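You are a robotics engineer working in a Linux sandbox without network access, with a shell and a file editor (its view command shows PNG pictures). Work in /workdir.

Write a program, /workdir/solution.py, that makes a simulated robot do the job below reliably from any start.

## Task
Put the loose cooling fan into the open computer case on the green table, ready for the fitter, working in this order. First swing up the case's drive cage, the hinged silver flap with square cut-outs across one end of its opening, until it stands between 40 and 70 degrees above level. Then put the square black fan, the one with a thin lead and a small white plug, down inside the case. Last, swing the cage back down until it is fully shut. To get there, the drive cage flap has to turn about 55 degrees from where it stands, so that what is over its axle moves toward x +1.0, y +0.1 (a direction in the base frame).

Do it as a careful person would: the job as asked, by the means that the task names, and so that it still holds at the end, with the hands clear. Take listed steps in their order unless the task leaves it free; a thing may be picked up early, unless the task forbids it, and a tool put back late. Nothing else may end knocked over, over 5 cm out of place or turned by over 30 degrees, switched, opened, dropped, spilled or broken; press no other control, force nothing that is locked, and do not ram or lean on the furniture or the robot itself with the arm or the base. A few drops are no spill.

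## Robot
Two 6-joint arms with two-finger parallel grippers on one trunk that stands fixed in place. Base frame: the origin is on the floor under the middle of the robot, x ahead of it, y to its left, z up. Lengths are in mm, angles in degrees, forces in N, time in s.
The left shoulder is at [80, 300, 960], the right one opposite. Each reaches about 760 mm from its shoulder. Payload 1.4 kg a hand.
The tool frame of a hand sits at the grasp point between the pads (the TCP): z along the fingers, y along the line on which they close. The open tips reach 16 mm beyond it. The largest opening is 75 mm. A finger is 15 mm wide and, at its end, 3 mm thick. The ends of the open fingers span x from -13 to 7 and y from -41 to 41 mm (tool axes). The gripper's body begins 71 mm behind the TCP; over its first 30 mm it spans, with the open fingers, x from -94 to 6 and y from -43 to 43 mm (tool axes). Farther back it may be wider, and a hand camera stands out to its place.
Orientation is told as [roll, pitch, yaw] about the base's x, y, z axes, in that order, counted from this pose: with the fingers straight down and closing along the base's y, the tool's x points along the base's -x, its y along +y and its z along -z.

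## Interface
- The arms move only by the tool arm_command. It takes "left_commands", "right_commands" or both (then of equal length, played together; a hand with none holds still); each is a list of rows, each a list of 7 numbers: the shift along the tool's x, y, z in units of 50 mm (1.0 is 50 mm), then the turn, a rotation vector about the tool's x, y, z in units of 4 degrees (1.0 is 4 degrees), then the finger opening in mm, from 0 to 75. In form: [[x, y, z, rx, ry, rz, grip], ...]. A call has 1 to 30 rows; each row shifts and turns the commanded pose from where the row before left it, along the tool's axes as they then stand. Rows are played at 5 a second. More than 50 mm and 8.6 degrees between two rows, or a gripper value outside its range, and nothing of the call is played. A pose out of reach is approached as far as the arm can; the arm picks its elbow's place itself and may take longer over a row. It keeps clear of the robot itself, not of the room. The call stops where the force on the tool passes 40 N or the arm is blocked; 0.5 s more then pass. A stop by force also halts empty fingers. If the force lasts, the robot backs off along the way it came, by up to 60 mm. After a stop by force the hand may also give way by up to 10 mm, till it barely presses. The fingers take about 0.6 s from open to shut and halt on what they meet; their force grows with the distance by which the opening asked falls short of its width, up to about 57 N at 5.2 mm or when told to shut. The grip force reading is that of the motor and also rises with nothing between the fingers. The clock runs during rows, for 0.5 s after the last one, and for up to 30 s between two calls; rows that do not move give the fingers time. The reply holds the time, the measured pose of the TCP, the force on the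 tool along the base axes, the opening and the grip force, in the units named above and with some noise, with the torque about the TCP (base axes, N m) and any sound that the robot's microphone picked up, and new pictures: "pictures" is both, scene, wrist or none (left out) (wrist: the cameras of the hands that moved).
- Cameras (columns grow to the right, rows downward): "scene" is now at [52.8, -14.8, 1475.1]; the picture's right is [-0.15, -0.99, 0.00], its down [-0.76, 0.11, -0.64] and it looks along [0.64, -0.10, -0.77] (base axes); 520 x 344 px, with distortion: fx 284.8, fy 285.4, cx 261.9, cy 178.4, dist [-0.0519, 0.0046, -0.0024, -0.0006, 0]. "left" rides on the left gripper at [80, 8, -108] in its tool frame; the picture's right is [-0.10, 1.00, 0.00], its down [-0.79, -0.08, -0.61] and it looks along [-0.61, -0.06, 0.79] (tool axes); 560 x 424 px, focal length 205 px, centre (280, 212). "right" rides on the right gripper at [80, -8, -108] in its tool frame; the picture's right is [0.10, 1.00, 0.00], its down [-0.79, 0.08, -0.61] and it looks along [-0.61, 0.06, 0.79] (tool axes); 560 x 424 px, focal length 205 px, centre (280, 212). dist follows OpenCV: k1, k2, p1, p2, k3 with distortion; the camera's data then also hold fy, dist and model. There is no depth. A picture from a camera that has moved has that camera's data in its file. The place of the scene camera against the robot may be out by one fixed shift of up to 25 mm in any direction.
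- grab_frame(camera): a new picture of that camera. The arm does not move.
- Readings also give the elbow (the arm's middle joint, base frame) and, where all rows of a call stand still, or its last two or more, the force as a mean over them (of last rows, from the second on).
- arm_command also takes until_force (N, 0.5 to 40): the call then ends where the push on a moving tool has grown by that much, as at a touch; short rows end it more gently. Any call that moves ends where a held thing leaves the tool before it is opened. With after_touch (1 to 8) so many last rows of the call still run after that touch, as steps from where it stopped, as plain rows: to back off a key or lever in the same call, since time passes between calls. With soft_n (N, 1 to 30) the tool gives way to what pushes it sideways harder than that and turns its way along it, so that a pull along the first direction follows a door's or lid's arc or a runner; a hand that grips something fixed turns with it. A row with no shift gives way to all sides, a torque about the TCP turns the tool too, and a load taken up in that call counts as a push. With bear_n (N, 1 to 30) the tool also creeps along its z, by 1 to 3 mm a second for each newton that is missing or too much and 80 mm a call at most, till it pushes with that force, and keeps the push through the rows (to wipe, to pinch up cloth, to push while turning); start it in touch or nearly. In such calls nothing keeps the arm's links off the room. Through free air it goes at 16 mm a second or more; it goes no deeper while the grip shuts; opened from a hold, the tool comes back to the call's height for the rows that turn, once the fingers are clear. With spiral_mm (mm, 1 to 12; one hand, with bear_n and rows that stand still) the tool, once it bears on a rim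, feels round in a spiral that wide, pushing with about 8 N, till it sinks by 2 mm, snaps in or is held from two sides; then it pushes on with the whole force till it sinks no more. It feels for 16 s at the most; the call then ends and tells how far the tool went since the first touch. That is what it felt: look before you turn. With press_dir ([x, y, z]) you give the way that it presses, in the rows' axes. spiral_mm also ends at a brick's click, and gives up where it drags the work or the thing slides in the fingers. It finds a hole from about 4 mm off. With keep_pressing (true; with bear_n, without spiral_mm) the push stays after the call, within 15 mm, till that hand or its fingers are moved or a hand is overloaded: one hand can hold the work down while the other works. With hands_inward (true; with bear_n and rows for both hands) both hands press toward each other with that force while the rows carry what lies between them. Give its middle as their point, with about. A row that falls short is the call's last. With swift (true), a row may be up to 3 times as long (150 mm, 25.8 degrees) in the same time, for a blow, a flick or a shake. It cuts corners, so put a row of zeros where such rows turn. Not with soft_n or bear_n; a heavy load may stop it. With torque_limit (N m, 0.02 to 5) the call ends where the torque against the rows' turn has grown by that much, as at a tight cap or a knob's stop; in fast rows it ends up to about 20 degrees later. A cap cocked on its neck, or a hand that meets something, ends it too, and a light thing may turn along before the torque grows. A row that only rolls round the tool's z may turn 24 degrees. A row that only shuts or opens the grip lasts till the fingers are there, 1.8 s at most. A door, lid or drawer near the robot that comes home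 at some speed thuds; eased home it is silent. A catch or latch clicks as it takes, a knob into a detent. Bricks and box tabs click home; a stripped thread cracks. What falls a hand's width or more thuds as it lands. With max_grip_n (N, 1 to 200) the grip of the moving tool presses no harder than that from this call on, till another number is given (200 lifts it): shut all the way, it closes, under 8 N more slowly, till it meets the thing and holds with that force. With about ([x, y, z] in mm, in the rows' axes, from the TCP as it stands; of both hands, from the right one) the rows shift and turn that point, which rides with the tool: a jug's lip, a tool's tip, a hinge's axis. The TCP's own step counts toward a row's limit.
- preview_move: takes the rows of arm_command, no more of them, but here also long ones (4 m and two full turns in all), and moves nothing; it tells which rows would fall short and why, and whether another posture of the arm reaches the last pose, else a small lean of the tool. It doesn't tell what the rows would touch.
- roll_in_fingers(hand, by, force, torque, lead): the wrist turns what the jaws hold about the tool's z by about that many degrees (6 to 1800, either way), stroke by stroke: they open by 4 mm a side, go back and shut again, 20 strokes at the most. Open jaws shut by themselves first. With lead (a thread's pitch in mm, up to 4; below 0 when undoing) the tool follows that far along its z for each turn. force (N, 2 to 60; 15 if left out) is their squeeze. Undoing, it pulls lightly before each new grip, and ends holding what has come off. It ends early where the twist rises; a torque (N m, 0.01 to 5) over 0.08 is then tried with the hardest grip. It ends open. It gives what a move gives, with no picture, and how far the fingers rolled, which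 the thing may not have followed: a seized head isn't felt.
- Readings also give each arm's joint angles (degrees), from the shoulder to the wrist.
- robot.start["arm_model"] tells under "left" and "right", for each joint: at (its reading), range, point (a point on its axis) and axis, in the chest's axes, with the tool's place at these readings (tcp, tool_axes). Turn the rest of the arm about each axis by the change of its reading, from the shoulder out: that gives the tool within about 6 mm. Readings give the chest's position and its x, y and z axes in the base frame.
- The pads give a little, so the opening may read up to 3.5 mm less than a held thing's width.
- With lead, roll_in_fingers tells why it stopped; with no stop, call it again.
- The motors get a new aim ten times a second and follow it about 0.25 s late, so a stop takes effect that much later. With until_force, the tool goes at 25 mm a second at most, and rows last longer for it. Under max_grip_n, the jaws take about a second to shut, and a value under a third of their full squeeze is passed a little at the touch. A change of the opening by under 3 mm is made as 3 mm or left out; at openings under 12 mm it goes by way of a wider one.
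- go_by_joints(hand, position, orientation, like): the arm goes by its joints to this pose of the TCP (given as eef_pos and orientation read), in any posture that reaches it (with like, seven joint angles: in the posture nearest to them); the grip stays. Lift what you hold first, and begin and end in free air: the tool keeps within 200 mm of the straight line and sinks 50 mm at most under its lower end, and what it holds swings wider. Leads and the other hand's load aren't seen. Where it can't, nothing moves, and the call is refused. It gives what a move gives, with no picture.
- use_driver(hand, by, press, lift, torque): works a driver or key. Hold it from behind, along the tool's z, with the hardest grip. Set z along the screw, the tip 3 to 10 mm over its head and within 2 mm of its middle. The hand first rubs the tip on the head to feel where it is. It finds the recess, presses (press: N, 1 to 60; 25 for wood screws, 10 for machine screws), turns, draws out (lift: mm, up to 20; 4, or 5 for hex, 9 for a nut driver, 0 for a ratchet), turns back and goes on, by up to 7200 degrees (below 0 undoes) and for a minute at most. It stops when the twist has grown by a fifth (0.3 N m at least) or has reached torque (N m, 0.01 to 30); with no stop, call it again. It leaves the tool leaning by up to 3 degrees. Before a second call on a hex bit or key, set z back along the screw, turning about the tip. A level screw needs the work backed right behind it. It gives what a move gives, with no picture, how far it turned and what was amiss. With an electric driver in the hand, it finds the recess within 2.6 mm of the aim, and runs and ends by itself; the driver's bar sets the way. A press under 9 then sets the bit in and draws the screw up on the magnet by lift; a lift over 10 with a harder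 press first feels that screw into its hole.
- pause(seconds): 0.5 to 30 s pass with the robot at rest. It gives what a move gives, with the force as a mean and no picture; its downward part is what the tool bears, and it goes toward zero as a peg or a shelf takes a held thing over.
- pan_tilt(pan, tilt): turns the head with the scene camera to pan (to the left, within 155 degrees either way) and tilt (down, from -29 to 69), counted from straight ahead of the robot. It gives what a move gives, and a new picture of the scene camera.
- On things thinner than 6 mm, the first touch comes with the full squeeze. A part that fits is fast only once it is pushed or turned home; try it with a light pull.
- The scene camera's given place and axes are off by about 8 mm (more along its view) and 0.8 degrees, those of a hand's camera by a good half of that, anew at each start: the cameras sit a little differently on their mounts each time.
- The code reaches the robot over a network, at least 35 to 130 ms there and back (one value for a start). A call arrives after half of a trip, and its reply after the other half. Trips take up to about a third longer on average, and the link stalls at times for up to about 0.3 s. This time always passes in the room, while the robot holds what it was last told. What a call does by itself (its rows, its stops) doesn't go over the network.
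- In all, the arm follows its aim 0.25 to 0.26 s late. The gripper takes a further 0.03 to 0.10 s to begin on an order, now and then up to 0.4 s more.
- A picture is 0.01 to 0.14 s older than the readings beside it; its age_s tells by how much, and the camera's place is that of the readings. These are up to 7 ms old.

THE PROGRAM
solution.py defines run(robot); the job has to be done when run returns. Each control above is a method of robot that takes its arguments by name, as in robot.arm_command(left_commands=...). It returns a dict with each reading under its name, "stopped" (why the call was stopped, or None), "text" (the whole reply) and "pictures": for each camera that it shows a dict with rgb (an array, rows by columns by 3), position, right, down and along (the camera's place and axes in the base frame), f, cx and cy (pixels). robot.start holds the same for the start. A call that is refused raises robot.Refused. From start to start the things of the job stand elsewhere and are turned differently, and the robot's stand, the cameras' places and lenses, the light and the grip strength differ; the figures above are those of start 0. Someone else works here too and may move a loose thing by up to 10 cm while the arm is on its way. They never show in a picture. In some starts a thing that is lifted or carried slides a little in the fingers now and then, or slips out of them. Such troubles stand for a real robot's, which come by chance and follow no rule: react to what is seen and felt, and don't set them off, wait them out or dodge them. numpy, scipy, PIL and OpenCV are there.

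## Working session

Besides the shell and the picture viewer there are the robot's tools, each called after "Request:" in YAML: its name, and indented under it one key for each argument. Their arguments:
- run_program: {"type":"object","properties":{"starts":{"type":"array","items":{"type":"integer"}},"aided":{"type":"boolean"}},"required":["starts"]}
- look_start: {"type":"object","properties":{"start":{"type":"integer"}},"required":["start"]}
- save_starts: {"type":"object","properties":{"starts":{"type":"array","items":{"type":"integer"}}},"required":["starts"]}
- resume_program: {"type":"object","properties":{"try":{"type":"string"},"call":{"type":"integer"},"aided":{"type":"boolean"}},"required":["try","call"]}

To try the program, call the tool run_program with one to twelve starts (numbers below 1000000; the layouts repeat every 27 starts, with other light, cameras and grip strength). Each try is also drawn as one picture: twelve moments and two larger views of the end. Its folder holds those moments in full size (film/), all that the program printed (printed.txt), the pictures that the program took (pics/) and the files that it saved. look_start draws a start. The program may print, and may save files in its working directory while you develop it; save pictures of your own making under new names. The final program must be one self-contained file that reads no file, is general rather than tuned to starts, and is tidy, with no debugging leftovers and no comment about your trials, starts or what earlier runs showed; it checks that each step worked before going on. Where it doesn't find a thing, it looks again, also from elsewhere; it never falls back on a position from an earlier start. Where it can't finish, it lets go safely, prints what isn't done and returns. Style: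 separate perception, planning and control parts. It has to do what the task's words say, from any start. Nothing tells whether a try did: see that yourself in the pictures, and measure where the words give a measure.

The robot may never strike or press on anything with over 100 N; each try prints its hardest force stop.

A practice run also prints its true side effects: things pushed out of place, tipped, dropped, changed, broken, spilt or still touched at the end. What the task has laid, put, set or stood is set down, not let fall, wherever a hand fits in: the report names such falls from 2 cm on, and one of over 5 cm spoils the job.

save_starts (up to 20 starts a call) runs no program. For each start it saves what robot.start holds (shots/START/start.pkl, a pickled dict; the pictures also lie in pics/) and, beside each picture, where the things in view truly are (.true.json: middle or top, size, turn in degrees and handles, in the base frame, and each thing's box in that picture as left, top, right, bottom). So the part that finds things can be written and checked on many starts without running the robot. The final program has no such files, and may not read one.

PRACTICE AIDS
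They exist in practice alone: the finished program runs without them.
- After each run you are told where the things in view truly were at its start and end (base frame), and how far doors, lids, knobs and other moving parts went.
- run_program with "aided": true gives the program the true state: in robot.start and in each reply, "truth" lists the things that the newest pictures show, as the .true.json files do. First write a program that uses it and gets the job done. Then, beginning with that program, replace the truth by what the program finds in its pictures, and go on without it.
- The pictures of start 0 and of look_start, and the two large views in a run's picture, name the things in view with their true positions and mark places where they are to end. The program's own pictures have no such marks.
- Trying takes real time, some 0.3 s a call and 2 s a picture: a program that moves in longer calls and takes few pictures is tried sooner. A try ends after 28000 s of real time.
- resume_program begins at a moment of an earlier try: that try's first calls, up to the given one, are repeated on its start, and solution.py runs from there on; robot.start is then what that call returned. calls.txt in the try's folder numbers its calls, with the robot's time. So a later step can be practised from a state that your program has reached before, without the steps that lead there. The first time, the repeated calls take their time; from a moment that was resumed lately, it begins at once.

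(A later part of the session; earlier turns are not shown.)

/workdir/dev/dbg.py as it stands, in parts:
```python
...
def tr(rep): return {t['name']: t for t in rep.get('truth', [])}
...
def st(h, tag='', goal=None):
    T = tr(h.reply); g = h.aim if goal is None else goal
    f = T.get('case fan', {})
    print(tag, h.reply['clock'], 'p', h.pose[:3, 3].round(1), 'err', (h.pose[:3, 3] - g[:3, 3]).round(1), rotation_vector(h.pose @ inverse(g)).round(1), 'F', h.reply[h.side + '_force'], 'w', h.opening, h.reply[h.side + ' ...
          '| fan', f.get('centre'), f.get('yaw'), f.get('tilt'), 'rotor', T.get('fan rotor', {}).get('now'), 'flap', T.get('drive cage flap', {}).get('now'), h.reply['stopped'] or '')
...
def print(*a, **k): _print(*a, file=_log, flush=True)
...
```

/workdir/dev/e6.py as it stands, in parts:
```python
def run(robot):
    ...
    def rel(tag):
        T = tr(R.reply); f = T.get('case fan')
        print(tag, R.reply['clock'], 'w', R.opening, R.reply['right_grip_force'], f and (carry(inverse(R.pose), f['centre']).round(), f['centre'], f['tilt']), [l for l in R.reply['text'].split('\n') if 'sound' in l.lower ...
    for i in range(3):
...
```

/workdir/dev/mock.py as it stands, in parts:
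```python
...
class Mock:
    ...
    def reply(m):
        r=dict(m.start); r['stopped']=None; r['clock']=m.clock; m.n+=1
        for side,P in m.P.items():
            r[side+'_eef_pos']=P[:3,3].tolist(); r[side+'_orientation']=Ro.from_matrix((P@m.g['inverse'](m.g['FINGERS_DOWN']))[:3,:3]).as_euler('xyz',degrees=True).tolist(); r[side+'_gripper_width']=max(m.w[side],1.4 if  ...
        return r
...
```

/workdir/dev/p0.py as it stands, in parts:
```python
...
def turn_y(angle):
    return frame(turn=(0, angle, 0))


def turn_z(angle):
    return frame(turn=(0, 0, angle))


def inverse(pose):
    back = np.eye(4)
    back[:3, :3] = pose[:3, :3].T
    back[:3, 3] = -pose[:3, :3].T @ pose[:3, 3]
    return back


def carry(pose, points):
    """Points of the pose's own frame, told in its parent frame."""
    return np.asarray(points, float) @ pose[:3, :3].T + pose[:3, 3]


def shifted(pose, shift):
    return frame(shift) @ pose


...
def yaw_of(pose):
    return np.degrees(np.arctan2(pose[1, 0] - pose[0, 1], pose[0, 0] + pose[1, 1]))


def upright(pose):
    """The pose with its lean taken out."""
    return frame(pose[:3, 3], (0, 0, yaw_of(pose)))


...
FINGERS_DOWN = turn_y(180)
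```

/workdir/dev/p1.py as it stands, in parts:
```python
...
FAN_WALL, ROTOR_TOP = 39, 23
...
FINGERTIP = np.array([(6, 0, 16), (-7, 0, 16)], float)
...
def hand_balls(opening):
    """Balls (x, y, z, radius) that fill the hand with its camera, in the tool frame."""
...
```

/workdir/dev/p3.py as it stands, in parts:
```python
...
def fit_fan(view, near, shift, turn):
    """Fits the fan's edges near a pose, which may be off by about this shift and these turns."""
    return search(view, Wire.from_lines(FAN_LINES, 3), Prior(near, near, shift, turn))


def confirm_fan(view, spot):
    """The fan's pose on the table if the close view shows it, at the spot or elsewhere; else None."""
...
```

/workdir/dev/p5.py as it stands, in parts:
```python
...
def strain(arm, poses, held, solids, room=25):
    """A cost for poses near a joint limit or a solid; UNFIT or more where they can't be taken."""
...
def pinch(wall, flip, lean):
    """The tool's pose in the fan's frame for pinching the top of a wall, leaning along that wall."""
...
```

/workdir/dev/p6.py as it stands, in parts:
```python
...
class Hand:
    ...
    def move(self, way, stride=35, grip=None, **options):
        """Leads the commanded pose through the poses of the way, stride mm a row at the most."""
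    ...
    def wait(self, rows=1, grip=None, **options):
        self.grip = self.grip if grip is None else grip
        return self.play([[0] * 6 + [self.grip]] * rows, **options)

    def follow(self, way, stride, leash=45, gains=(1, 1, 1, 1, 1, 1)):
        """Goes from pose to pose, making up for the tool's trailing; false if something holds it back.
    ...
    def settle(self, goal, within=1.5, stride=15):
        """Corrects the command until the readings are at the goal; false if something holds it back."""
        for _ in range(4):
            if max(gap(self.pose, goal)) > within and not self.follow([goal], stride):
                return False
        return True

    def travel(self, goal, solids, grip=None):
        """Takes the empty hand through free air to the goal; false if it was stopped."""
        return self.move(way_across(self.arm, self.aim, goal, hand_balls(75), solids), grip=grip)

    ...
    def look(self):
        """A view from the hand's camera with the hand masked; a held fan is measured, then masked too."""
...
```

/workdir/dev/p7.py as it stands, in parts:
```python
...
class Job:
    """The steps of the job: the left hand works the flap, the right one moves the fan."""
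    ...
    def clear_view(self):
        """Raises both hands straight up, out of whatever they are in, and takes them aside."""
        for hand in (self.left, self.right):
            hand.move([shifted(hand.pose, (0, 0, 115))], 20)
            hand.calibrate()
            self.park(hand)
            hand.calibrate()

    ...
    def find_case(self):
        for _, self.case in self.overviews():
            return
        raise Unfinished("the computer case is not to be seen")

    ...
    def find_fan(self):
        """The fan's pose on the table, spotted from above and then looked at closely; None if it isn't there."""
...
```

```bash
cd /workdir/dev; cat > x2.py <<'E'


def spread(yaw, lean):
    pose = FINGERS_DOWN @ turn_y(lean)
    tips = carry(pose, FINGERTIP)
    lowest = tips[tips[:, 2].argmin()]
    middle = tips.mean(axis=0) + min(1, abs(lean) / 20) * (lowest - tips.mean(axis=0))
    return turn_z(yaw) @ shifted(pose, (-middle[0], 0, ROTOR_TOP - lowest[2]))

def rep(h, tag):
    h.wait(pictures='wrist'); f = tr(h.reply).get('case fan')
    s = f"{carry(inverse(h.pose), f['centre']).round(1)} z {f['centre'][2]} yaw {f['yaw']} tilt {f['tilt']}" if f else 'unseen'
    print(tag, h.reply['clock'], 'w', h.opening, 'gf', h.reply['right_grip_force'], s)

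def run(robot):
    job = Job(robot); job.clear_view(); job.find_case(); h = job.right
    fan = job.find_fan()
    for lean, dyaw in ((0, 0), (-20, 0), (-20, 45), (-40, 0), (-40, 22)):
        bearing = np.degrees(np.arctan2(*(fan[:3, 3] - h.arm.root)[1::-1]))
        yaw = round((bearing - yaw_of(fan) - dyaw) / 90) * 90 + dyaw
        grasp = spread(yaw, lean)
        h.travel(shifted(fan @ grasp, (0, 0, 50)), job.solids, grip=56)
        for height, shift in ((40, 8), (20, 4)):
            h.settle(shifted(fan @ grasp, (0, 0, height)))
            fit = fit_fan(h.look(), fan, shift, 2.5); fan = fit.pose
            print('fit', round(fit.share, 2), fit.shown)
        h.follow([shifted(fan @ grasp, (0, 0, z)) for z in (15, 11, 8, 5)], 10)
        h.follow([shifted(fan @ grasp, (0, 0, -10))], 3)
        print('== lean', lean, dyaw, (h.pose - fan @ grasp)[:3, 3].round(1))
        rep(h, 'down')
        h.wait(6, grip=75); rep(h, 'spread')
        h.move([shifted(h.aim, (0, 0, 40))], 8); rep(h, 'up40')
        h.move([shifted(h.aim, (0, 0, 10))], 8); h.look()
        for i in range(3):
            h.wait(30); h.wait(30); rep(h, 'wait')
        a = h.aim
        h.move([shifted(a, (0, 40, 10)), shifted(a, (0, -40, 10)), shifted(a, (0, 40, 10)), a], 45); rep(h, 'shaken')
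        h.follow([shifted(fan @ grasp, (0, 0, z)) for z in (20, 10, 5, -3)], 8); rep(h, 'set')
        h.wait(5, grip=56); h.move([shifted(h.aim, (0, 0, 60))], 10); rep(h, 'off')
        fan = fit_fan(h.look(), fan, 12, 5).pose
E
./mk.sh p0.py p1.py p2.py p3.py p4.py p5.py p6.py dbg.py p7.py x2.py
```

```text
(no output)
```

Request:
run_program:
  starts: [55]
  aided: true

```text
start 55: the program ran to its end; ended at 447 s after 210 calls; force stops 0; side effects: none; picture: runs/020_start55/film.png
truly, at the start (base frame, mm): drive cage flap middle [747.0, 86.0, 932.0], turned to -0.0 degrees (shut 0.0, open 95.0); case fan middle [535.0, -217.0, 792.0], turned -17.0 degrees; computer case middle [656.0, 99.0, 860.0], turned -86.0 degrees; fan lead middle [528.0, -287.0, 781.0]; fan rotor middle [535.0, -217.0, 794.0], turned to -0.0 degrees (shut 0.0, open 360.0); power supply fan rotor middle [481.0, 209.0, 883.0], turned to 0.0 degrees (shut 0.0, open 360.0); fan plug middle [570.0, -303.0, 783.0], turned 180.0 degrees; kitchen scale tare button middle [544.0, 365.0, 799.0], slid to -0.0 (shut 0.0, open 2.0); card slot cover middle [491.0, -23.0, 841.0], turned -86.0 degrees; kitchen scale middle [630.0, 420.0, 789.0], turned -90.0 degrees; processor fan rotor middle [587.0, 73.0, 844.0], turned to -0.0 degrees (shut 0.0, open 360.0); dust brush middle [777.0, -410.0, 786.0], turned -180.0 degrees; pass stamp middle [780.0, -230.0, 815.0], turned -100.0 degrees; low-profile memory module middle [659.0, 79.0, 805.0], turned -86.0 degrees; top grey drawer cabinet drawer middle [628.0, -430.0, 537.0], slid to 0.0 (shut 0.0, open 315.0)
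truly, at the end (base frame, mm): drive cage flap middle [747.0, 86.0, 932.0], turned to -0.0 degrees (shut 0.0, open 95.0); case fan middle [537.0, -227.0, 792.0], turned -19.0 degrees; computer case middle [656.0, 99.0, 860.0], turned -86.0 degrees; fan rotor middle [537.0, -227.0, 794.0], turned to -328.1 degrees (shut 0.0, open 360.0); fan lead middle [538.0, -291.0, 781.0]; fan plug middle [579.0, -305.0, 783.0], turned 170.0 degrees; card slot cover middle [491.0, -23.0, 841.0], turned -86.0 degrees; pass stamp middle [780.0, -230.0, 815.0], turned -100.0 degrees; processor fan rotor middle [587.0, 73.0, 844.0], turned to -0.0 degrees (shut 0.0, open 360.0); dust brush middle [777.0, -410.0, 786.0], turned -180.0 degrees; low-profile memory module middle [659.0, 79.0, 805.0], turned -86.0 degrees; power supply fan rotor middle [481.0, 209.0, 883.0], turned to 0.0 degrees (shut 0.0, open 360.0); top blue drawer cabinet drawer middle [628.0, -90.0, 537.0], slid to 0.0 (shut 0.0, open 315.0); kitchen scale tare button middle [544.0, 365.0, 799.0], slid to -0.0 (shut 0.0, open 2.0); top grey drawer cabinet drawer middle [628.0, -430.0, 537.0], slid to 0.0 (shut 0.0, open 315.0); graphics card middle [792.0, -542.0, 787.0], turned -180.0 degrees
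truly, parts that move: drive cage flap turns from 0 (shut) to 95 (open) degrees: -0 at the start, -0 to -0 on the way, -0 at the end; fan rotor turns from 0 (shut) to 360 (open) degrees: -0 at the start, -328.1 to 4.1 on the way, -328.1 at the end; power supply fan rotor turns from 0 (shut) to 360 (open) degrees: 0 at the start, 0 to 0 on the way, 0 at the end; kitchen scale tare button slides from 0 (shut) to 2 (open) mm: -0 at the start, -0 to -0 on the way, -0 at the end; processor fan rotor turns from 0 (shut) to 360 (open) degrees: -0 at the start, -0 to -0 on the way, -0 at the end; top grey drawer cabinet drawer slides from 0 (shut) to 315 (open) mm: 0 at the start, 0 to 0 on the way, 0 at the end; top blue drawer cabinet drawer slides from 0 (shut) to 315 (open) mm: 0 at the start, 0 to 0 on the way, 0 at the end; second blue drawer cabinet drawer slides from 0 (shut) to 315 (open) mm: 0 at the start, 0 to 0 on the way, 0 at the end
```

```bash
cd /workdir/runs; tail -n +8 020_start55/log.txt | cut -c1-170; cat 020_start55/printed.txt | tail
```

```text
   spot [ 784 -746] 0.61
   spot [ 552 -210] 0.95
   spot [ 768 -538] 0.88
   spot [ 884 -538] 0.5
  fan fit 3 0.73 192 [ 542.5 -211.4  782.4][  0.9  -1.7 -19.9]
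   true [535.0, -217.0, 792.0] y-17.0 t0 plug [570.0, -303.0, 783.0]
  TEXT 33.0 right hand out of reach, approached as far as the arm can: row 28 (row 28: joint 4 at its end (1 is at the shoulder); short by 5.0 mm and 1.0 degrees)
  TEXT 33.0 right hand out of reach, approached as far as the arm can: row 28 (row 28: joint 4 at its end (1 is at the shoulder); short by 5.0 mm and 1.0 degrees)
  TEXT 34.3 right hand out of reach, approached as far as the arm can: row 3 (row 3: joint 4 at its end (1 is at the shoulder); short by 5.0 mm and 2.0 degrees)
  TEXT 34.3 right hand out of reach, approached as far as the arm can: row 3 (row 3: joint 4 at its end (1 is at the shoulder); short by 5.0 mm and 2.0 degrees)
fit 0.81 187
  TEXT 37.3 right hand out of reach, approached as far as the arm can: row 2 (row 2: joint 4 at its end (1 is at the shoulder); short by 6.0 mm and 1.0 degrees)
  TEXT 37.3 right hand out of reach, approached as far as the arm can: row 2 (row 2: joint 4 at its end (1 is at the shoulder); short by 6.0 mm and 1.0 degrees)
fit 0.83 182
  TEXT 40.3 right hand out of reach, approached as far as the arm can: row 3 (row 3: joint 4 at its end (1 is at the shoulder); short by 9.0 mm and 2.0 degrees)
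  TEXT 40.3 right hand out of reach, approached as far as the arm can: row 3 (row 3: joint 4 at its end (1 is at the shoulder); short by 9.0 mm and 2.0 degrees)
== lean 0 0 [-0.7  1.4  0.3]
down 43.2 w 55.8 gf 0.1 [ 3.3 -6.2 28.5] z 792.0 yaw -17.0 tilt 0
spread 50.6 w 69.5 gf 0.1 [ 2.9 -4.3 28.4] z 793.0 yaw -17.0 tilt 0
up40 53.0 w 69.5 gf 0.0 [ 0.5 -2.2 29.4] z 815.0 yaw -17.0 tilt 2
wait 68.7 w 69.5 gf 0.0 [-0.1 -2.3 29.4] z 824.0 yaw -17.0 tilt 2
wait 82.7 w 69.5 gf 0.0 [-0.2 -2.1 29.8] z 824.0 yaw -17.0 tilt 2
wait 96.6 w 69.8 gf 0.0 [-0.6 -2.7 29.1] z 825.0 yaw -17.0 tilt 1
  TEXT 97.4 right hand out of reach, approached as far as the arm can: row 1 (row 1: joint 4 at its end (1 is at the shoulder); short by 42.0 mm and 0.0 degrees)
  TEXT 97.4 right hand out of reach, approached as far as the arm can: row 1 (row 1: joint 4 at its end (1 is at the shoulder); short by 42.0 mm and 0.0 degrees)
shaken 98.2 w 69.8 gf 0.1 [-0.6 -2.8 29.2] z 825.0 yaw -17.0 tilt 1
  TEXT 99.4 right hand out of reach, approached as far as the arm can: row 3 (row 3: joint 4 at its end (1 is at the shoulder); short by 8.0 mm and 0.0 degrees)
  TEXT 99.4 right hand out of reach, approached as far as the arm can: row 3 (row 3: joint 4 at its end (1 is at the shoulder); short by 8.0 mm and 0.0 degrees)
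set 100.1 w 69.8 gf 0.1 [ 0.6 -2.3 29.7] z 828.0 yaw -17.0 tilt 1
  TEXT 103.1 right hand out of reach, approached as far as the arm can: row 3 (row 3: joint 4 at its end (1 is at the shoulder); short by 10.0 mm and 0.0 degrees)
  TEXT 103.1 right hand out of reach, approached as far as the arm can: row 3 (row 3: joint 4 at its end (1 is at the shoulder); short by 10.0 mm and 0.0 degrees)
off 103.9 w 55.8 gf 0.1 [-7.  -0.8 77.2] z 792.0 yaw -16.0 tilt 0
fit 0.78 190
fit 0.73 164
== lean -20 0 [ 8.1  0.3 -0.3]
down 127.9 w 55.8 gf 0.0 [21.4 -7.8 24.8] z 792.0 yaw -16.0 tilt 0
spread 135.2 w 69.5 gf 0.0 [20.8 -3.8 24. ] z 793.0 yaw -14.0 tilt 0
up40 137.7 w 69.5 gf 0.0 [21.  -4.4 25.9] z 806.0 yaw -14.0 tilt 3
wait 153.4 w 69.5 gf 0.1 [21.  -4.9 26.5] z 814.0 yaw -14.0 tilt 2
wait 167.3 w 69.8 gf 0.0 [21.1 -4.9 26.3] z 815.0 yaw -14.0 tilt 2
wait 181.2 w 69.8 gf 0.1 [21.1 -4.8 25.8] z 816.0 yaw -14.0 tilt 1
shaken 183.8 w 69.8 gf 0.2 [20.9 -4.8 26. ] z 827.0 yaw -14.0 tilt 1
set 188.5 w 69.8 gf 0.1 [19.6 -6.3 25.7] z 793.0 yaw -14.0 tilt 0
off 192.8 w 55.8 gf 0.0 [19.1 -0.  71.6] z 792.0 yaw -14.0 tilt 0
fit 0.7 192
fit 0.7 167
== lean -20 45 [ 5.3  1.1 -0.7]
down 215.7 w 55.4 gf 0.0 [19.6  0.1 25.5] z 792.0 yaw -14.0 tilt 0
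spread 223.1 w 69.1 gf 0.1 [19.  -1.1 24.6] z 793.0 yaw -14.0 tilt 1
up40 225.4 w 69.1 gf 0.0 [19.8 -1.8 26.7] z 806.0 yaw -14.0 tilt 2
wait 241.2 w 69.1 gf 0.1 [20.  -1.2 26.8] z 816.0 yaw -14.0 tilt 2
wait 255.1 w 69.5 gf 0.1 [19.5 -1.3 26.4] z 817.0 yaw -14.0 tilt 2
wait 269.0 w 69.5 gf 0.2 [19.5 -1.1 26.8] z 817.0 yaw -14.0 tilt 2
shaken 271.6 w 69.5 gf 0.0 [19.4 -2.9 25.7] z 829.0 yaw -14.0 tilt 1
set 276.4 w 69.5 gf 0.0 [19.1 -0.9 26.4] z 793.0 yaw -14.0 tilt 1
off 280.7 w 55.4 gf 0.1 [14.6 -8.8 72.2] z 792.0 yaw -14.0 tilt 0
fit 0.82 192
fit 0.79 189
== lean -40 0 [12.   1.1 -0.1]
down 303.9 w 55.4 gf 0.1 [ 28.8 -10.6  19.4] z 792.0 yaw -14.0 tilt 0
spread 306.6 w 74.5 gf 0.2 [ 27.2 -10.3  18.2] z 792.0 yaw -14.0 tilt 0
up40 309.0 w 74.5 gf 0.0 [30.2 -5.5 45.7] z 792.0 yaw -16.0 tilt 0
wait 324.8 w 74.5 gf 0.0 [34.9 -4.4 54.9] z 792.0 yaw -16.0 tilt 0
wait 338.7 w 74.5 gf 0.1 [34.9 -4.2 55.1] z 792.0 yaw -16.0 tilt 0
wait 352.7 w 74.5 gf 0.1 [34.8 -4.2 55.5] z 792.0 yaw -16.0 tilt 0
shaken 355.2 w 74.5 gf 0.0 [40.9 -6.3 61.5] z 792.0 yaw -16.0 tilt 0
set 360.2 w 74.5 gf 0.0 [ 24.6 -10.3  23.7] z 792.0 yaw -16.0 tilt 0
off 364.6 w 55.4 gf 0.0 [ 35.6 -11.   68.1] z 792.0 yaw -18.0 tilt 0
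fit 0.75 192
fit 0.75 192
== lean -40 22 [12.7  3.   0.7]
down 386.1 w 55.4 gf 0.0 [30.6 -5.4 18.2] z 792.0 yaw -18.0 tilt 0
spread 388.8 w 73.8 gf 0.0 [19.5 -2.5 28.6] z 792.0 yaw -18.0 tilt 0
up40 391.1 w 74.5 gf 0.0 [20.1 -2.1 55.3] z 792.0 yaw -19.0 tilt 0
wait 406.9 w 74.5 gf 0.0 [23.8 -2.1 64.7] z 792.0 yaw -19.0 tilt 0
wait 420.8 w 74.5 gf 0.0 [23.8 -2.1 65. ] z 792.0 yaw -19.0 tilt 0
wait 434.7 w 74.5 gf 0.2 [23.8 -2.5 65.2] z 792.0 yaw -19.0 tilt 0
shaken 437.3 w 74.5 gf 0.1 [33.6 -2.  70. ] z 792.0 yaw -19.0 tilt 0
set 441.8 w 74.5 gf 0.1 [15.4 -3.1 34.8] z 792.0 yaw -19.0 tilt 0
off 446.1 w 56.5 gf 0.1 [27.4 -2.1 79.8] z 792.0 yaw -19.0 tilt 0
```

```bash
cd /workdir/dev; cat > x2.py <<'E'


def spread(yaw, lean):
    pose = FINGERS_DOWN @ turn_y(lean)
    tips = carry(pose, FINGERTIP)
    lowest = tips[tips[:, 2].argmin()]
    middle = tips.mean(axis=0) + min(1, abs(lean) / 20) * (lowest - tips.mean(axis=0))
    return turn_z(yaw) @ shifted(pose, (-middle[0], 0, ROTOR_TOP - lowest[2]))

def rep(h, tag):
    h.wait(pictures='wrist'); f = tr(h.reply).get('case fan')
    s = f"{carry(inverse(h.pose), f['centre']).round(1)} z {f['centre'][2]} yaw {f['yaw']} tilt {f['tilt']}" if f else 'unseen'
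    print(tag, h.reply['clock'], 'w', h.opening, 'gf', h.reply['right_grip_force'], s)

def touch_down(h, goal):
    idle = 0
    for _ in range(20):
        z = (h.pose - goal)[2, 3]
        h.follow([shifted(goal, (0, 0, z - 4))], 5)
        now = (h.pose - goal)[2, 3]
        idle = idle + 1 if z - now < 1 and now < 8 else 0
        print('    td', (h.pose - goal)[:3, 3].round(1), (h.aim - h.pose)[:3, 3].round(1), h.reply['right_force'])
        if idle >= 3: return

def run(robot):
    job = Job(robot); job.clear_view(); job.find_case(); h = job.right
    fan = job.find_fan()
    for lean, dyaw, grip, waits in ((-30, 0, 75, 8), (-30, 0, 72, 8), (-40, 0, 72, 2), (-50, 0, 72, 2), (-12, 0, 72, 2)):
        bearing = np.degrees(np.arctan2(*(fan[:3, 3] - h.arm.root)[1::-1]))
        yaw = round((bearing - yaw_of(fan) - dyaw) / 90) * 90 + dyaw
        grasp = spread(yaw, lean)
        h.travel(shifted(fan @ grasp, (0, 0, 50)), job.solids, grip=56)
        for height, shift in ((40, 8), (20, 4)):
            h.settle(shifted(fan @ grasp, (0, 0, height)))
            fit = fit_fan(h.look(), fan, shift, 2.5); fan = fit.pose
        touch_down(h, fan @ grasp)
        print('== lean', lean, grip, (h.pose - fan @ grasp)[:3, 3].round(1))
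        h.look(); rep(h, 'down')
        h.wait(6, grip=grip); rep(h, 'spread')
        h.move([shifted(h.aim, (0, 0, 50))], 8); rep(h, 'up')
        if h.opening < grip - 1.3:
            for i in range(waits):
                h.wait(30); h.wait(30); h.wait(30); rep(h, 'wait')
            h.look()
            a = h.aim
            h.move([shifted(a, (0, 40, 10)), shifted(a, (0, -40, 10)), shifted(a, (0, 40, 10)), a], 45); rep(h, 'shaken')
            h.follow([shifted(fan @ grasp, (0, 0, z)) for z in (20, 10, 5, -3)], 8); rep(h, 'set')
        h.wait(5, grip=56); h.move([shifted(h.aim, (0, 0, 60))], 10)
        fan = fit_fan(h.look(), fan, 12, 5).pose
E
./mk.sh p0.py p1.py p2.py p3.py p4.py p5.py p6.py dbg.py p7.py x2.py
```

```text
(no output)
```

Request:
run_program:
  starts: [55]
  aided: true

```text
start 55: the program ran to its end; ended at 498 s after 224 calls; force stops 0; side effects: case fan on the floor; case fan plug on the floor; picture: runs/021_start55/film.png
truly, at the start (base frame, mm): drive cage flap middle [747.0, 86.0, 932.0], turned to -0.0 degrees (shut 0.0, open 95.0); case fan middle [535.0, -217.0, 792.0], turned -17.0 degrees; computer case middle [656.0, 99.0, 860.0], turned -86.0 degrees; fan lead middle [528.0, -287.0, 781.0]; fan rotor middle [535.0, -217.0, 794.0], turned to -0.0 degrees (shut 0.0, open 360.0); power supply fan rotor middle [481.0, 209.0, 883.0], turned to 0.0 degrees (shut 0.0, open 360.0); fan plug middle [570.0, -303.0, 783.0], turned 180.0 degrees; kitchen scale tare button middle [544.0, 365.0, 799.0], slid to -0.0 (shut 0.0, open 2.0); card slot cover middle [491.0, -23.0, 841.0], turned -86.0 degrees; kitchen scale middle [630.0, 420.0, 789.0], turned -90.0 degrees; processor fan rotor middle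 [587.0, 73.0, 844.0], turned to -0.0 degrees (shut 0.0, open 360.0); dust brush middle [777.0, -410.0, 786.0], turned -180.0 degrees; pass stamp middle [780.0, -230.0, 815.0], turned -100.0 degrees; low-profile memory module middle [659.0, 79.0, 805.0], turned -86.0 degrees; top grey drawer cabinet drawer middle [628.0, -430.0, 537.0], slid to 0.0 (shut 0.0, open 315.0)
truly, at the end (base frame, mm): drive cage flap middle [747.0, 86.0, 932.0], turned to -0.0 degrees (shut 0.0, open 95.0); computer case middle [656.0, 99.0, 860.0], turned -86.0 degrees; card slot cover middle [491.0, -23.0, 841.0], turned -86.0 degrees; pass stamp middle [780.0, -230.0, 815.0], turned -100.0 degrees; processor fan rotor middle [587.0, 73.0, 844.0], turned to -0.0 degrees (shut 0.0, open 360.0); dust brush middle [777.0, -410.0, 786.0], turned -180.0 degrees; power supply fan rotor middle [481.0, 209.0, 883.0], turned to 0.0 degrees (shut 0.0, open 360.0); low-profile memory module middle [659.0, 79.0, 805.0], turned -86.0 degrees; kitchen scale tare button middle [544.0, 365.0, 799.0], slid to -0.0 (shut 0.0, open 2.0); top blue drawer cabinet drawer middle [628.0, -90.0, 537.0], slid to 0.0 (shut 0.0, open 315.0); top grey drawer cabinet drawer middle [628.0, -430.0, 537.0], slid to 0.0 (shut 0.0, open 315.0); kitchen scale middle [630.0, 420.0, 789.0], turned -90.0 degrees
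truly, parts that move: drive cage flap turns from 0 (shut) to 95 (open) degrees: -0 at the start, -0 to -0 on the way, -0 at the end; fan rotor turns from 0 (shut) to 360 (open) degrees: -0 at the start, -125.8 to 12.3 on the way, -28.6 at the end; power supply fan rotor turns from 0 (shut) to 360 (open) degrees: 0 at the start, 0 to 0 on the way, 0 at the end; kitchen scale tare button slides from 0 (shut) to 2 (open) mm: -0 at the start, -0 to -0 on the way, -0 at the end; processor fan rotor turns from 0 (shut) to 360 (open) degrees: -0 at the start, -0 to -0 on the way, -0 at the end; top grey drawer cabinet drawer slides from 0 (shut) to 315 (open) mm: 0 at the start, 0 to 0 on the way, 0 at the end; top blue drawer cabinet drawer slides from 0 (shut) to 315 (open) mm: 0 at the start, 0 to 0 on the way, 0 at the end; second blue drawer cabinet drawer slides from 0 (shut) to 315 (open) mm: 0 at the start, 0 to 0 on the way, 0 at the end
```

```bash
cd /workdir/runs; tail -n +14 021_start55/log.txt | cut -c1-130; cat 021_start55/printed.txt | tail
```

```text
    td [ 1.6  1.7 16.4] [ 0.  -2.3  2.2] [6.0, 2.2, 0.2]
    td [-0.9 -0.6 11.1] [ 0.9 -1.7  3.5] [4.6, 2.0, -0.7]
    td [-0.3 -0.8 10.8] [ 1.2 -0.9 -0.2] [-5.5, -0.2, -0.2]
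    td [-0.1 -0.4  9.6] [ 1.3 -0.4 -3. ] [-6.0, -1.7, 0.9]
    td [ 0.5 -0.   6.5] [ 0.8 -0.4 -3.9] [-1.9, -1.0, 0.6]
    td [ 0.2 -0.6  3.4] [ 0.6  0.2 -4.8] [-2.8, -0.3, 1.0]
    td [1.8 0.7 0.2] [-1.2 -0.5 -5.6] [-1.1, -1.4, 2.4]
    td [3.7 0.7 0.3] [-4.9 -1.2 -9.7] [1.7, 0.5, 2.3]
    td [ 5.9  0.6 -0.1] [-10.9  -1.8 -13.2] [-1.0, -0.7, 3.2]
    td [ 5.9  0.7 -0.5] [-17.1  -2.5 -16.6] [-1.4, -1.7, 3.3]
== lean -30 75 [ 5.9  0.7 -0.5]
down 50.0 w 56.2 gf 0.0 [21.7 -8.2 24.8] z 792.0 yaw -17.0 tilt 0
spread 52.8 w 74.9 gf 0.1 [19.3 -7.7 25. ] z 793.0 yaw -18.0 tilt 0
up 55.6 w 74.9 gf 0.1 [18.4 -7.8 55.2] z 792.0 yaw -22.0 tilt 0
    td [ 1.3  0.4 17. ] [ 0.9 -0.  -2.4] [0.8, -0.1, 0.9]
    td [ 1.7  0.2 15.6] [-0.8 -0.2 -5. ] [3.2, 0.9, 1.2]
    td [-0.4 -0.4 11.7] [-0.5  0.2 -5.1] [-3.2, -0.6, 1.4]
    td [ 0.4 -0.3 10. ] [-1.   0.4 -7.4] [-3.8, 0.2, 2.2]
    td [-1.3  0.6  3.2] [ 0.3 -0.2 -4.6] [-2.4, -0.5, 0.1]
    td [-0.2  0.6  0.1] [ 0.5 -0.9 -5.5] [-3.4, -1.5, 1.9]
    td [ 3.4 -0.2  0.6] [ -2.9  -0.7 -10. ] [0.7, -1.0, 4.5]
    td [ 5.9 -1.   0.4] [ -9.    0.3 -13.8] [-1.6, -0.4, 4.4]
    td [5.3 1.  0.1] [-14.7  -0.8 -17.3] [-2.3, -1.3, 4.2]
== lean -30 72 [5.3 1.  0.1]
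down 81.5 w 56.2 gf 0.0 [21.3 -9.3 25. ] z 792.0 yaw -22.0 tilt 0
spread 84.2 w 69.5 gf 0.0 [19.7 -5.8 25.1] z 793.0 yaw -20.0 tilt 0
up 87.2 w 69.5 gf 0.1 [20.3 -6.4 26.4] z 814.0 yaw -20.0 tilt 4
wait 107.7 w 72.0 gf 0.0 [ 33.4 -14.7  46.8] z 792.0 yaw -19.0 tilt 0
wait 128.2 w 72.0 gf 0.1 [ 35.  -15.6  47.6] z 792.0 yaw -19.0 tilt 0
wait 148.7 w 72.0 gf 0.0 [ 35.9 -16.4  48.6] z 792.0 yaw -19.0 tilt 0
wait 169.2 w 72.0 gf 0.0 [ 36.9 -16.7  49.3] z 792.0 yaw -19.0 tilt 0
wait 189.7 w 72.0 gf 0.1 [ 37.5 -17.2  49.7] z 792.0 yaw -19.0 tilt 0
wait 210.3 w 72.0 gf 0.1 [ 38.  -17.5  50. ] z 792.0 yaw -19.0 tilt 0
wait 230.8 w 72.0 gf 0.2 [ 38.4 -17.8  50.3] z 792.0 yaw -19.0 tilt 0
wait 251.5 w 72.0 gf 0.1 [ 38.6 -17.9  50.9] z 792.0 yaw -19.0 tilt 0
shaken 254.8 w 72.0 gf 0.0 [ 40.7 -18.3  52.5] z 792.0 yaw -19.0 tilt 0
set 259.9 w 72.0 gf 0.0 [ 33.5 -23.8  16.7] z 792.0 yaw -19.0 tilt 0
    td [-0.6  0.8 16.7] [-1.5  0.6 -6.2] [0.3, -0.9, 2.4]
    td [ 0.   0.1 13. ] [-1.5  0.5 -6.5] [0.0, -0.7, 2.8]
    td [0.4 0.2 8.7] [-2.   0.3 -6.2] [0.3, 1.0, 2.5]
    td [-0.4  0.2  4.8] [-1.6  0.2 -6.3] [1.0, 0.6, 2.2]
    td [0.3 0.1 1.3] [-1.9  0.1 -6.8] [-0.7, -0.3, 1.3]
    td [1.5 0.7 0.9] [ -3.5  -0.6 -10.4] [-4.0, -1.7, 4.1]
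    td [ 5.4 -0.7  0.9] [ -9.    0.2 -14.4] [0.1, -0.5, 3.2]
    td [ 5.2 -0.   0.7] [-14.6   0.2 -17.9] [-0.1, 0.0, 4.5]
== lean -40 72 [ 5.2 -0.   0.7]
down 283.2 w 56.2 gf 0.0 [22.2 -8.6 24.4] z 792.0 yaw -19.0 tilt 0
spread 285.9 w 69.5 gf 0.0 [21.3 -5.2 25.4] z 792.0 yaw -17.0 tilt 0
up 288.7 w 69.5 gf 0.1 [22.7 -4.5 25.4] z 814.0 yaw -17.0 tilt 4
wait 309.2 w 69.5 gf 0.0 [22.7 -5.  25.1] z 816.0 yaw -17.0 tilt 3
wait 329.7 w 72.0 gf 0.1 [ 39.1 -14.2  43.9] z 792.0 yaw -14.0 tilt 0
shaken 333.0 w 72.0 gf 0.0 [ 48.  -17.1  47.1] z 792.0 yaw -14.0 tilt 0
set 337.8 w 72.0 gf 0.1 [ 35.1 -21.5  12.6] z 792.0 yaw -14.0 tilt 0
    td [ 0.9 -0.2 15.5] [-2.8 -1.2 -5.4] [0.7, 1.0, 4.0]
    td [-1.4  0.1  9.9] [-1.3 -1.3 -3.8] [-1.3, 0.2, 1.0]
    td [0.6 0.2 6.5] [-1.9 -1.5 -4.4] [-0.4, 0.4, 1.9]
    td [-0.3 -0.9  1.2] [-1.6 -0.7 -3.1] [0.1, 0.6, 2.6]
    td [2.8 0.6 1.3] [-4.3 -1.3 -7.2] [1.7, 0.4, 3.6]
    td [3.2 0.5 1. ] [ -7.6  -1.8 -10.8] [0.6, 1.2, 3.7]
    td [ 3.2 -0.8  0.6] [-11.   -1.1 -14.2] [0.2, 1.7, 3.2]
== lean -50 72 [ 3.2 -0.8  0.6]
down 361.7 w 56.2 gf 0.0 [24.  -5.7 24.4] z 792.0 yaw -16.0 tilt 0
spread 364.5 w 69.5 gf 0.0 [23.2 -4.8 24.6] z 793.0 yaw -15.0 tilt 1
up 367.2 w 69.5 gf 0.0 [24.8 -3.7 24.4] z 818.0 yaw -15.0 tilt 4
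wait 387.7 w 69.5 gf 0.1 [24.9 -4.  23.9] z 820.0 yaw -15.0 tilt 3
wait 408.2 w 69.5 gf 0.0 [24.7 -4.6 24.1] z 821.0 yaw -15.0 tilt 3
shaken 411.6 w 69.5 gf 0.0 [24.6 -3.6 24.5] z 826.0 yaw -15.0 tilt 2
set 416.5 w 69.5 gf 0.0 [23.7 -5.3 24.8] z 793.0 yaw -15.0 tilt 0
    td [ 0.3 -0.3 14.2] [-1.5 -0.2 -4.5] [-3.6, -0.6, 1.1]
    td [ 1.   0.1 10.6] [-2.5 -0.3 -4.9] [4.4, 1.3, 0.9]
    td [-0.8 -0.2  7.8] [-1.7 -0.1 -6.1] [0.8, -0.2, 1.8]
    td [-0.1  0.2  4. ] [-1.6 -0.2 -6.3] [1.4, -0.2, 2.6]
    td [-1.1 -0.2  0.6] [-0.5  0.  -6.9] [-4.6, -0.8, 1.8]
    td [ 1.8 -0.7  0.5] [ -2.3   0.7 -10.8] [3.2, -0.2, 3.6]
    td [ 1.9 -1.4 -0.1] [ -4.3   2.2 -14.2] [-5.4, -0.4, 5.3]
    td [ 1.9 -0.2 -0.1] [ -6.3   2.5 -18.1] [5.5, 0.1, 7.6]
== lean -12 72 [ 1.9 -0.2 -0.1]
down 439.2 w 56.2 gf 0.6 [11.2 -3.3 26.9] z 792.0 yaw -15.0 tilt 0
spread 442.0 w 69.1 gf 0.0 [12.7 -4.2 26.1] z 793.0 yaw -16.0 tilt 0
up 444.9 w 69.1 gf 0.1 [12.8 -4.5 28. ] z 814.0 yaw -16.0 tilt 3
wait 465.4 w 69.1 gf 0.1 [12.6 -3.7 28.6] z 815.0 yaw -16.0 tilt 2
  TEXT 472.0 heard: thud, thud
wait 485.9 w 72.0 gf 0.0 [407.1 -31.3 765.9] z 12.0 yaw 147.0 tilt 0
shaken 489.2 w 72.0 gf 0.1 [424.8 -48.7 768.8] z 12.0 yaw 147.0 tilt 0
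set 493.7 w 72.0 gf 0.1 [427.7 -42.2 725. ] z 12.0 yaw 147.0 tilt 0
```

```bash
cd /workdir/runs; for d in 018* 019*; do echo $d; grep "held fit\|pinched\|grasp\|STOP" $d/log.txt | cut -c1-90; done
```

```text
018_start27
grasp (0, 0, -15) 11
pinched 1.4 [-7.6  2.3  2.3][-0.9 -1.8 -0.1]
  held fit 0.64 [-9.4 -0.5 -1.1][-1.6  2.1 -0.6]
  held fit 0.63 [-0.6 -0.1  0.7][0.2 0.3 0. ]
  held fit 0.65 [-0.1  0.3 -0. ][0.3 0.2 0.2]
  held fit 0.72 [ 0.6  0.1 -0.3][ 0.  -0.9  0.6]
  held fit 0.04 [-1.6 -0.9 -1.4][-0.2 -0.9  0.6]
018_start33
grasp (0, 0, -35) 41
pinched 1.4 [-3.9  1.1  4.9][-0.3 -1.3 -0. ]
  held fit 0.74 [-9.   0.3  1.1][-0.1  2.5  0.1]
  held fit 0.73 [-0.2 -0.1  0.1][-0.1  0.1  0.1]
  held fit 0.75 [-0.2 -0.1  0.2][ 0.  -0.  -0.1]
  held fit 0.68 [ 0.6  0.2 -0.2][ 0.  -0.1  0.3]
  held fit 0.0 [ 0.  0. -0.][-0. -0.  0.]
018_start35
grasp (90, 0, -15) 12
pinched 1.3 [-4.9  0.6  1.7][-0.6 -1.4 -0.2]
  held fit 0.69 [ 0.3 -6.7 -2.3][-1.3 -1.6 -0.3]
  held fit 0.69 [ 0.2 -0.7  0.9][-0.3  0.1 -0.2]
  held fit 0.68 [ 0.  -0.   0.2][0.  0.1 0. ]
  held fit 0.67 [-0.2  0.  -0.3][-0.1  0.3  0.3]
  held fit 0.0 [0. 0. 0.][0. 0. 0.]
018_start45
grasp (90, 0, -45) 40
pinched 1.2 [-4.7 -3.1  4.7][ 0.3 -1.6 -0.6]
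  held fit 0.68 [-0.6 -7.4 -1.3][-1.9  0.   0.6]
  held fit 0.72 [ 0.  -0.5  0.1][-0.2  0.2  0.1]
  held fit 0.71 [-0.   0.3  0.1][ 0.1  0.  -0.2]
  held fit 0.67 [ 0.4 -0.  -0.1][-0.  -0.4 -0.7]
  held fit 0.03 [-0.4  0.6 -0.1][ 1.  -0.6 -0.6]
018_start50
grasp (90, 0, -45) 35
pinched 1.3 [-5.4 -1.   5.3][ 0.2 -1.6 -0.4]
  held fit 0.71 [-0.9 -7.2 -1.2][-1.9 -0.2  1.3]
  held fit 0.72 [ 0.4 -0.8  0.4][-0.1  0.1 -0.6]
  held fit 0.76 [0.2 0.  0.1][ 0.  -0.  -0.4]
  held fit 0.73 [-0.2  0.5 -0.2][ 0.1 -0.1  0.2]
  held fit 0.0 [-0.  0.  0.][-0.  0.  0.]
018_start51
grasp (0, 0, -35) 35
pinched 1.3 [-4.7  3.2  4.3][-0.5 -1.8  0.7]
  held fit 0.63 [-4.2  0.6 -4.2][-0.2  2.   0.6]
  held fit 0.72 [-4.3 -1.1  2. ][-1.5 -0.3 -0.1]
  held fit 0.74 [-0.1 -0.   0.2][0.1 0.  0.2]
  held fit 0.71 [-0.1 -0.   0. ][-0.   0.  -0.3]
  held fit 0.0 [0.1 0.5 0.8][-0.   0.2 -0. ]
019_start55
grasp (0, 0, -5) 11
pinched 1.4 [ 3.1  2.  -1.3] [ -3.4  -2.2 -17.4]
STOPPED right stopped in row 5 (right hand): the held thing left the tool; the commanded p
grasp (0, 0, -5) 11
pinched 1.4 [ 3.  -0.  -2.4] [ -4.2  -0.9 -17.3]
STOPPED right stopped in row 5 (right hand): the held thing left the tool; the commanded p
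grasp (0, 0, -15) 12
pinched 0.0 [ 2.2 -1.8 -4.2] [-1.8  0.3 -9.7]
grasp (0, 0, -15) 12
pinched 0.0 [ 4.4 -1.3 -4. ] [-2.5  0.3 -5.4]
grasp (270, 0, -15) 12
pinched 0.0 [ 2.6 -2.1 -1.9] [-1.5  1.4 -8.3]
grasp (270, 0, -15) 12
pinched 1.4 [ 4.2 -0.7 -1.6] [ -3.1   0.5 -11. ]
  held fit 0.56 [-0.4  4.2 -2. ][-1.   1.3  0.2]
  held fit 0.59 [-0.4  4.7 -1.3][-0.7  0.9  0.2]
  held fit 0.65 [-0.3  4.4 -1.3][-0.8  0.6  0.3]
  held fit 0.72 [ 0.1 -0.1 -0.1][-0.2 -0.  -0. ]
  held fit 0.04 [ 0.3 -1.2  0.4][ 0.2 -0.3  0.1]
019_start56
grasp (0, 0, -25) 26
pinched 1.3 [ 7.6  6.8 -1. ] [ -7.6  -8.4 -19.3]
STOPPED right stopped in row 5 (right hand): the held thing left the tool; the commanded p
grasp (0, 0, -15) 22
pinched 1.3 [ 1.8  2.  -0.8] [ 0.  -1.5 -7.6]
  held fit 0.72 [-0.  -0.7 -0.3][-1.4  0.3 -0.4]
  held fit 0.72 [-0.2  0.1  0.7][ 0.5  0.  -0. ]
  held fit 0.66 [-0.1  0.2  0.4][ 0.5  0.  -0. ]
  held fit 0.64 [-0.   0.   0.1][0.1 0.  0. ]
  held fit 0.01 [ 1.6 -0.3  1.1][ 0.3  1.  -0.1]
019_start57
grasp (0, 0, -25) 18
pinched 1.4 [ 7.3  0.2 -2.4] [ -8.8  -0.5 -18.6]
  held fit 0.68 [-9.2  0.1  1.6][0.1 3.2 0.3]
  held fit 0.67 [-0.3 -0.1  0.3][-0.   0.1 -0. ]
  held fit 0.7 [-0.4 -0.2  0.2][-0.2  0.2 -0.2]
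  held fit 0.69 [ 0.1  0.1 -0.1][0.1 0.1 0.1]
  held fit 0.0 [ 0. -0. -0.][ 0. -0.  0.]
019_start58
grasp (90, 0, -35) 25
pinched 1.6 [ 6.4  5.1 -1.1] [ -9.9  -5.7 -22.8]
  held fit 0.58 [-0.2 -8.9 -3.2][-3.7 -0.1  0.8]
  held fit 0.56 [-0.4 -8.1 -3.5][-3.7  0.   1. ]
  held fit 0.66 [  0.3 -11.5  -2.3][-3.4 -1.4  1.2]
  held fit 0.62 [ 0.1 -0.4  0.1][-0.1 -0.2 -0. ]
  held fit 0.01 [ 0.2  0.  -0.3][-1.  -0.6  0. ]
019_start59
grasp (0, 0, -35) 26
pinched 1.4 [ 9.8 -3.4  0.8] [-11.9   3.4 -23.2]
STOPPED right stopped in row 5 (right hand): the held thing left the tool; the commanded p
grasp (0, 0, -35) 26
pinched 2.4 [12.3 -3.   1. ] [-14.4   4.2 -22.5]
grasp (270, 0, -35) 28
pinched 1.4 [10.7 -3.7  1. ] [-12.5   3.5 -19.9]
  held fit 0.58 [ 1.1  8.1 -5.9][ 3.4 -0.   2.1]
  held fit 0.58 [ 1.1  8.1 -5.8][3.4 0.  2.1]
  held fit 0.5 [ 1.2  6.7 -6.6][ 3.6 -0.3  1.7]
  held fit 0.46 [ 0.6  4.8 -7.3][2.6 1.  1.5]
  held fit 0.01 [-0.3 -0.   0.1][ 0.1 -1.  -0. ]
019_start61
grasp (0, 0, -25) 19
pinched 1.1 [ 6.2  6.8 -1.6] [ -7.9  -8.  -20.5]
  held fit 0.79 [-9.5 -0.6 -0.4][-1.4  2.2 -0.4]
  held fit 0.77 [-0.1  0.1  0.3][ 0.3  0.1 -0.1]
  held fit 0.75 [0.  0.1 0.1][ 0.2 -0.   0. ]
  held fit 0.72 [-0.1 -0.1  0.1][-0.  0. -0.]
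  held fit 0.0 [ 0. -0. -0.][0. 0. 0.]
```

```bash
cd /workdir/dev; cat > x3.py <<'E'


def rep(h, tag):
    h.wait(pictures='wrist'); f = tr(h.reply).get('case fan')
    s = f"{carry(inverse(h.pose), f['centre']).round(1)} z {f['centre'][2]} yaw {f['yaw']} tilt {f['tilt']}" if f else 'unseen'
    print(tag, h.reply['clock'], 'w', h.opening, 'gf', h.reply['right_grip_force'], s)

def touch_down(h, goal):
    idle = 0
    for _ in range(20):
        z = (h.pose - goal)[2, 3]
        h.follow([shifted(goal, (0, 0, z - 4))], 5)
        now = (h.pose - goal)[2, 3]
        idle = idle + 1 if z - now < 1 and now < 8 else 0
        if idle >= 2: break
    print('    td', (h.pose - goal)[:3, 3].round(1), (h.aim - h.pose)[:3, 3].round(1), h.reply['right_force'])

def run(robot):
    job = Job(robot); job.clear_view(); job.find_case(); h = job.right
    fan = job.find_fan()
    for lean in (-25, -25, -10, -40, -10):
        walls = [pinch(w, 0, lean) for w in range(0, 360, 90)]
        grasp = min(walls, key=lambda g: strain(h.arm, np.array([fan @ g, shifted(fan @ g, (0, 0, 60))]), hand_balls(40), job.solids).sum())
        h.travel(shifted(fan @ grasp, (0, 0, 50)), job.solids, grip=40)
        for height, shift in ((40, 8), (20, 4)):
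            h.settle(shifted(fan @ grasp, (0, 0, height)))
            fit = fit_fan(h.look(), fan, shift, 2.5); fan = fit.pose
        h.wait(3, grip=20)
        along = np.cross(grasp[:3, 1], (0, 0, 1)); along *= np.sign(along @ grasp[:3, 0])
        print('== lean', lean)
        touch_down(h, fan @ shifted(grasp, 4 * along))
        h.wait(5, grip=0); h.grasp = grasp; rep(h, 'shut')
        h.move([shifted(h.aim, (0, 0, 25))], 8)
        up = [shifted(fan @ grasp, (0, 0, z)) for z in (20, 45, 70)]
        for k, pose in enumerate(up + [shifted(up[-1], (0, y, 0)) for y in (-40, 0) * 8]):
            if not h.follow([pose], 10) or h.opening < 0.5:
                print('LOST at', k, h.reply['clock']); break
            if k in (2, 18): h.look(); rep(h, 'held')
        else:
            h.follow([shifted(fan @ grasp, (0, 0, z)) for z in (45, 20, 10, 5, -3)], 8)
        h.wait(5, grip=20); h.grasp = None; h.move([shifted(h.aim, (0, 0, 60))], 10)
        fan = confirm_fan(h.look(), upright(fan))
        if fan is None: return
E
./mk.sh p0.py p1.py p2.py p3.py p4.py p5.py p6.py dbg.py p7.py x3.py
```

```text
(no output)
```

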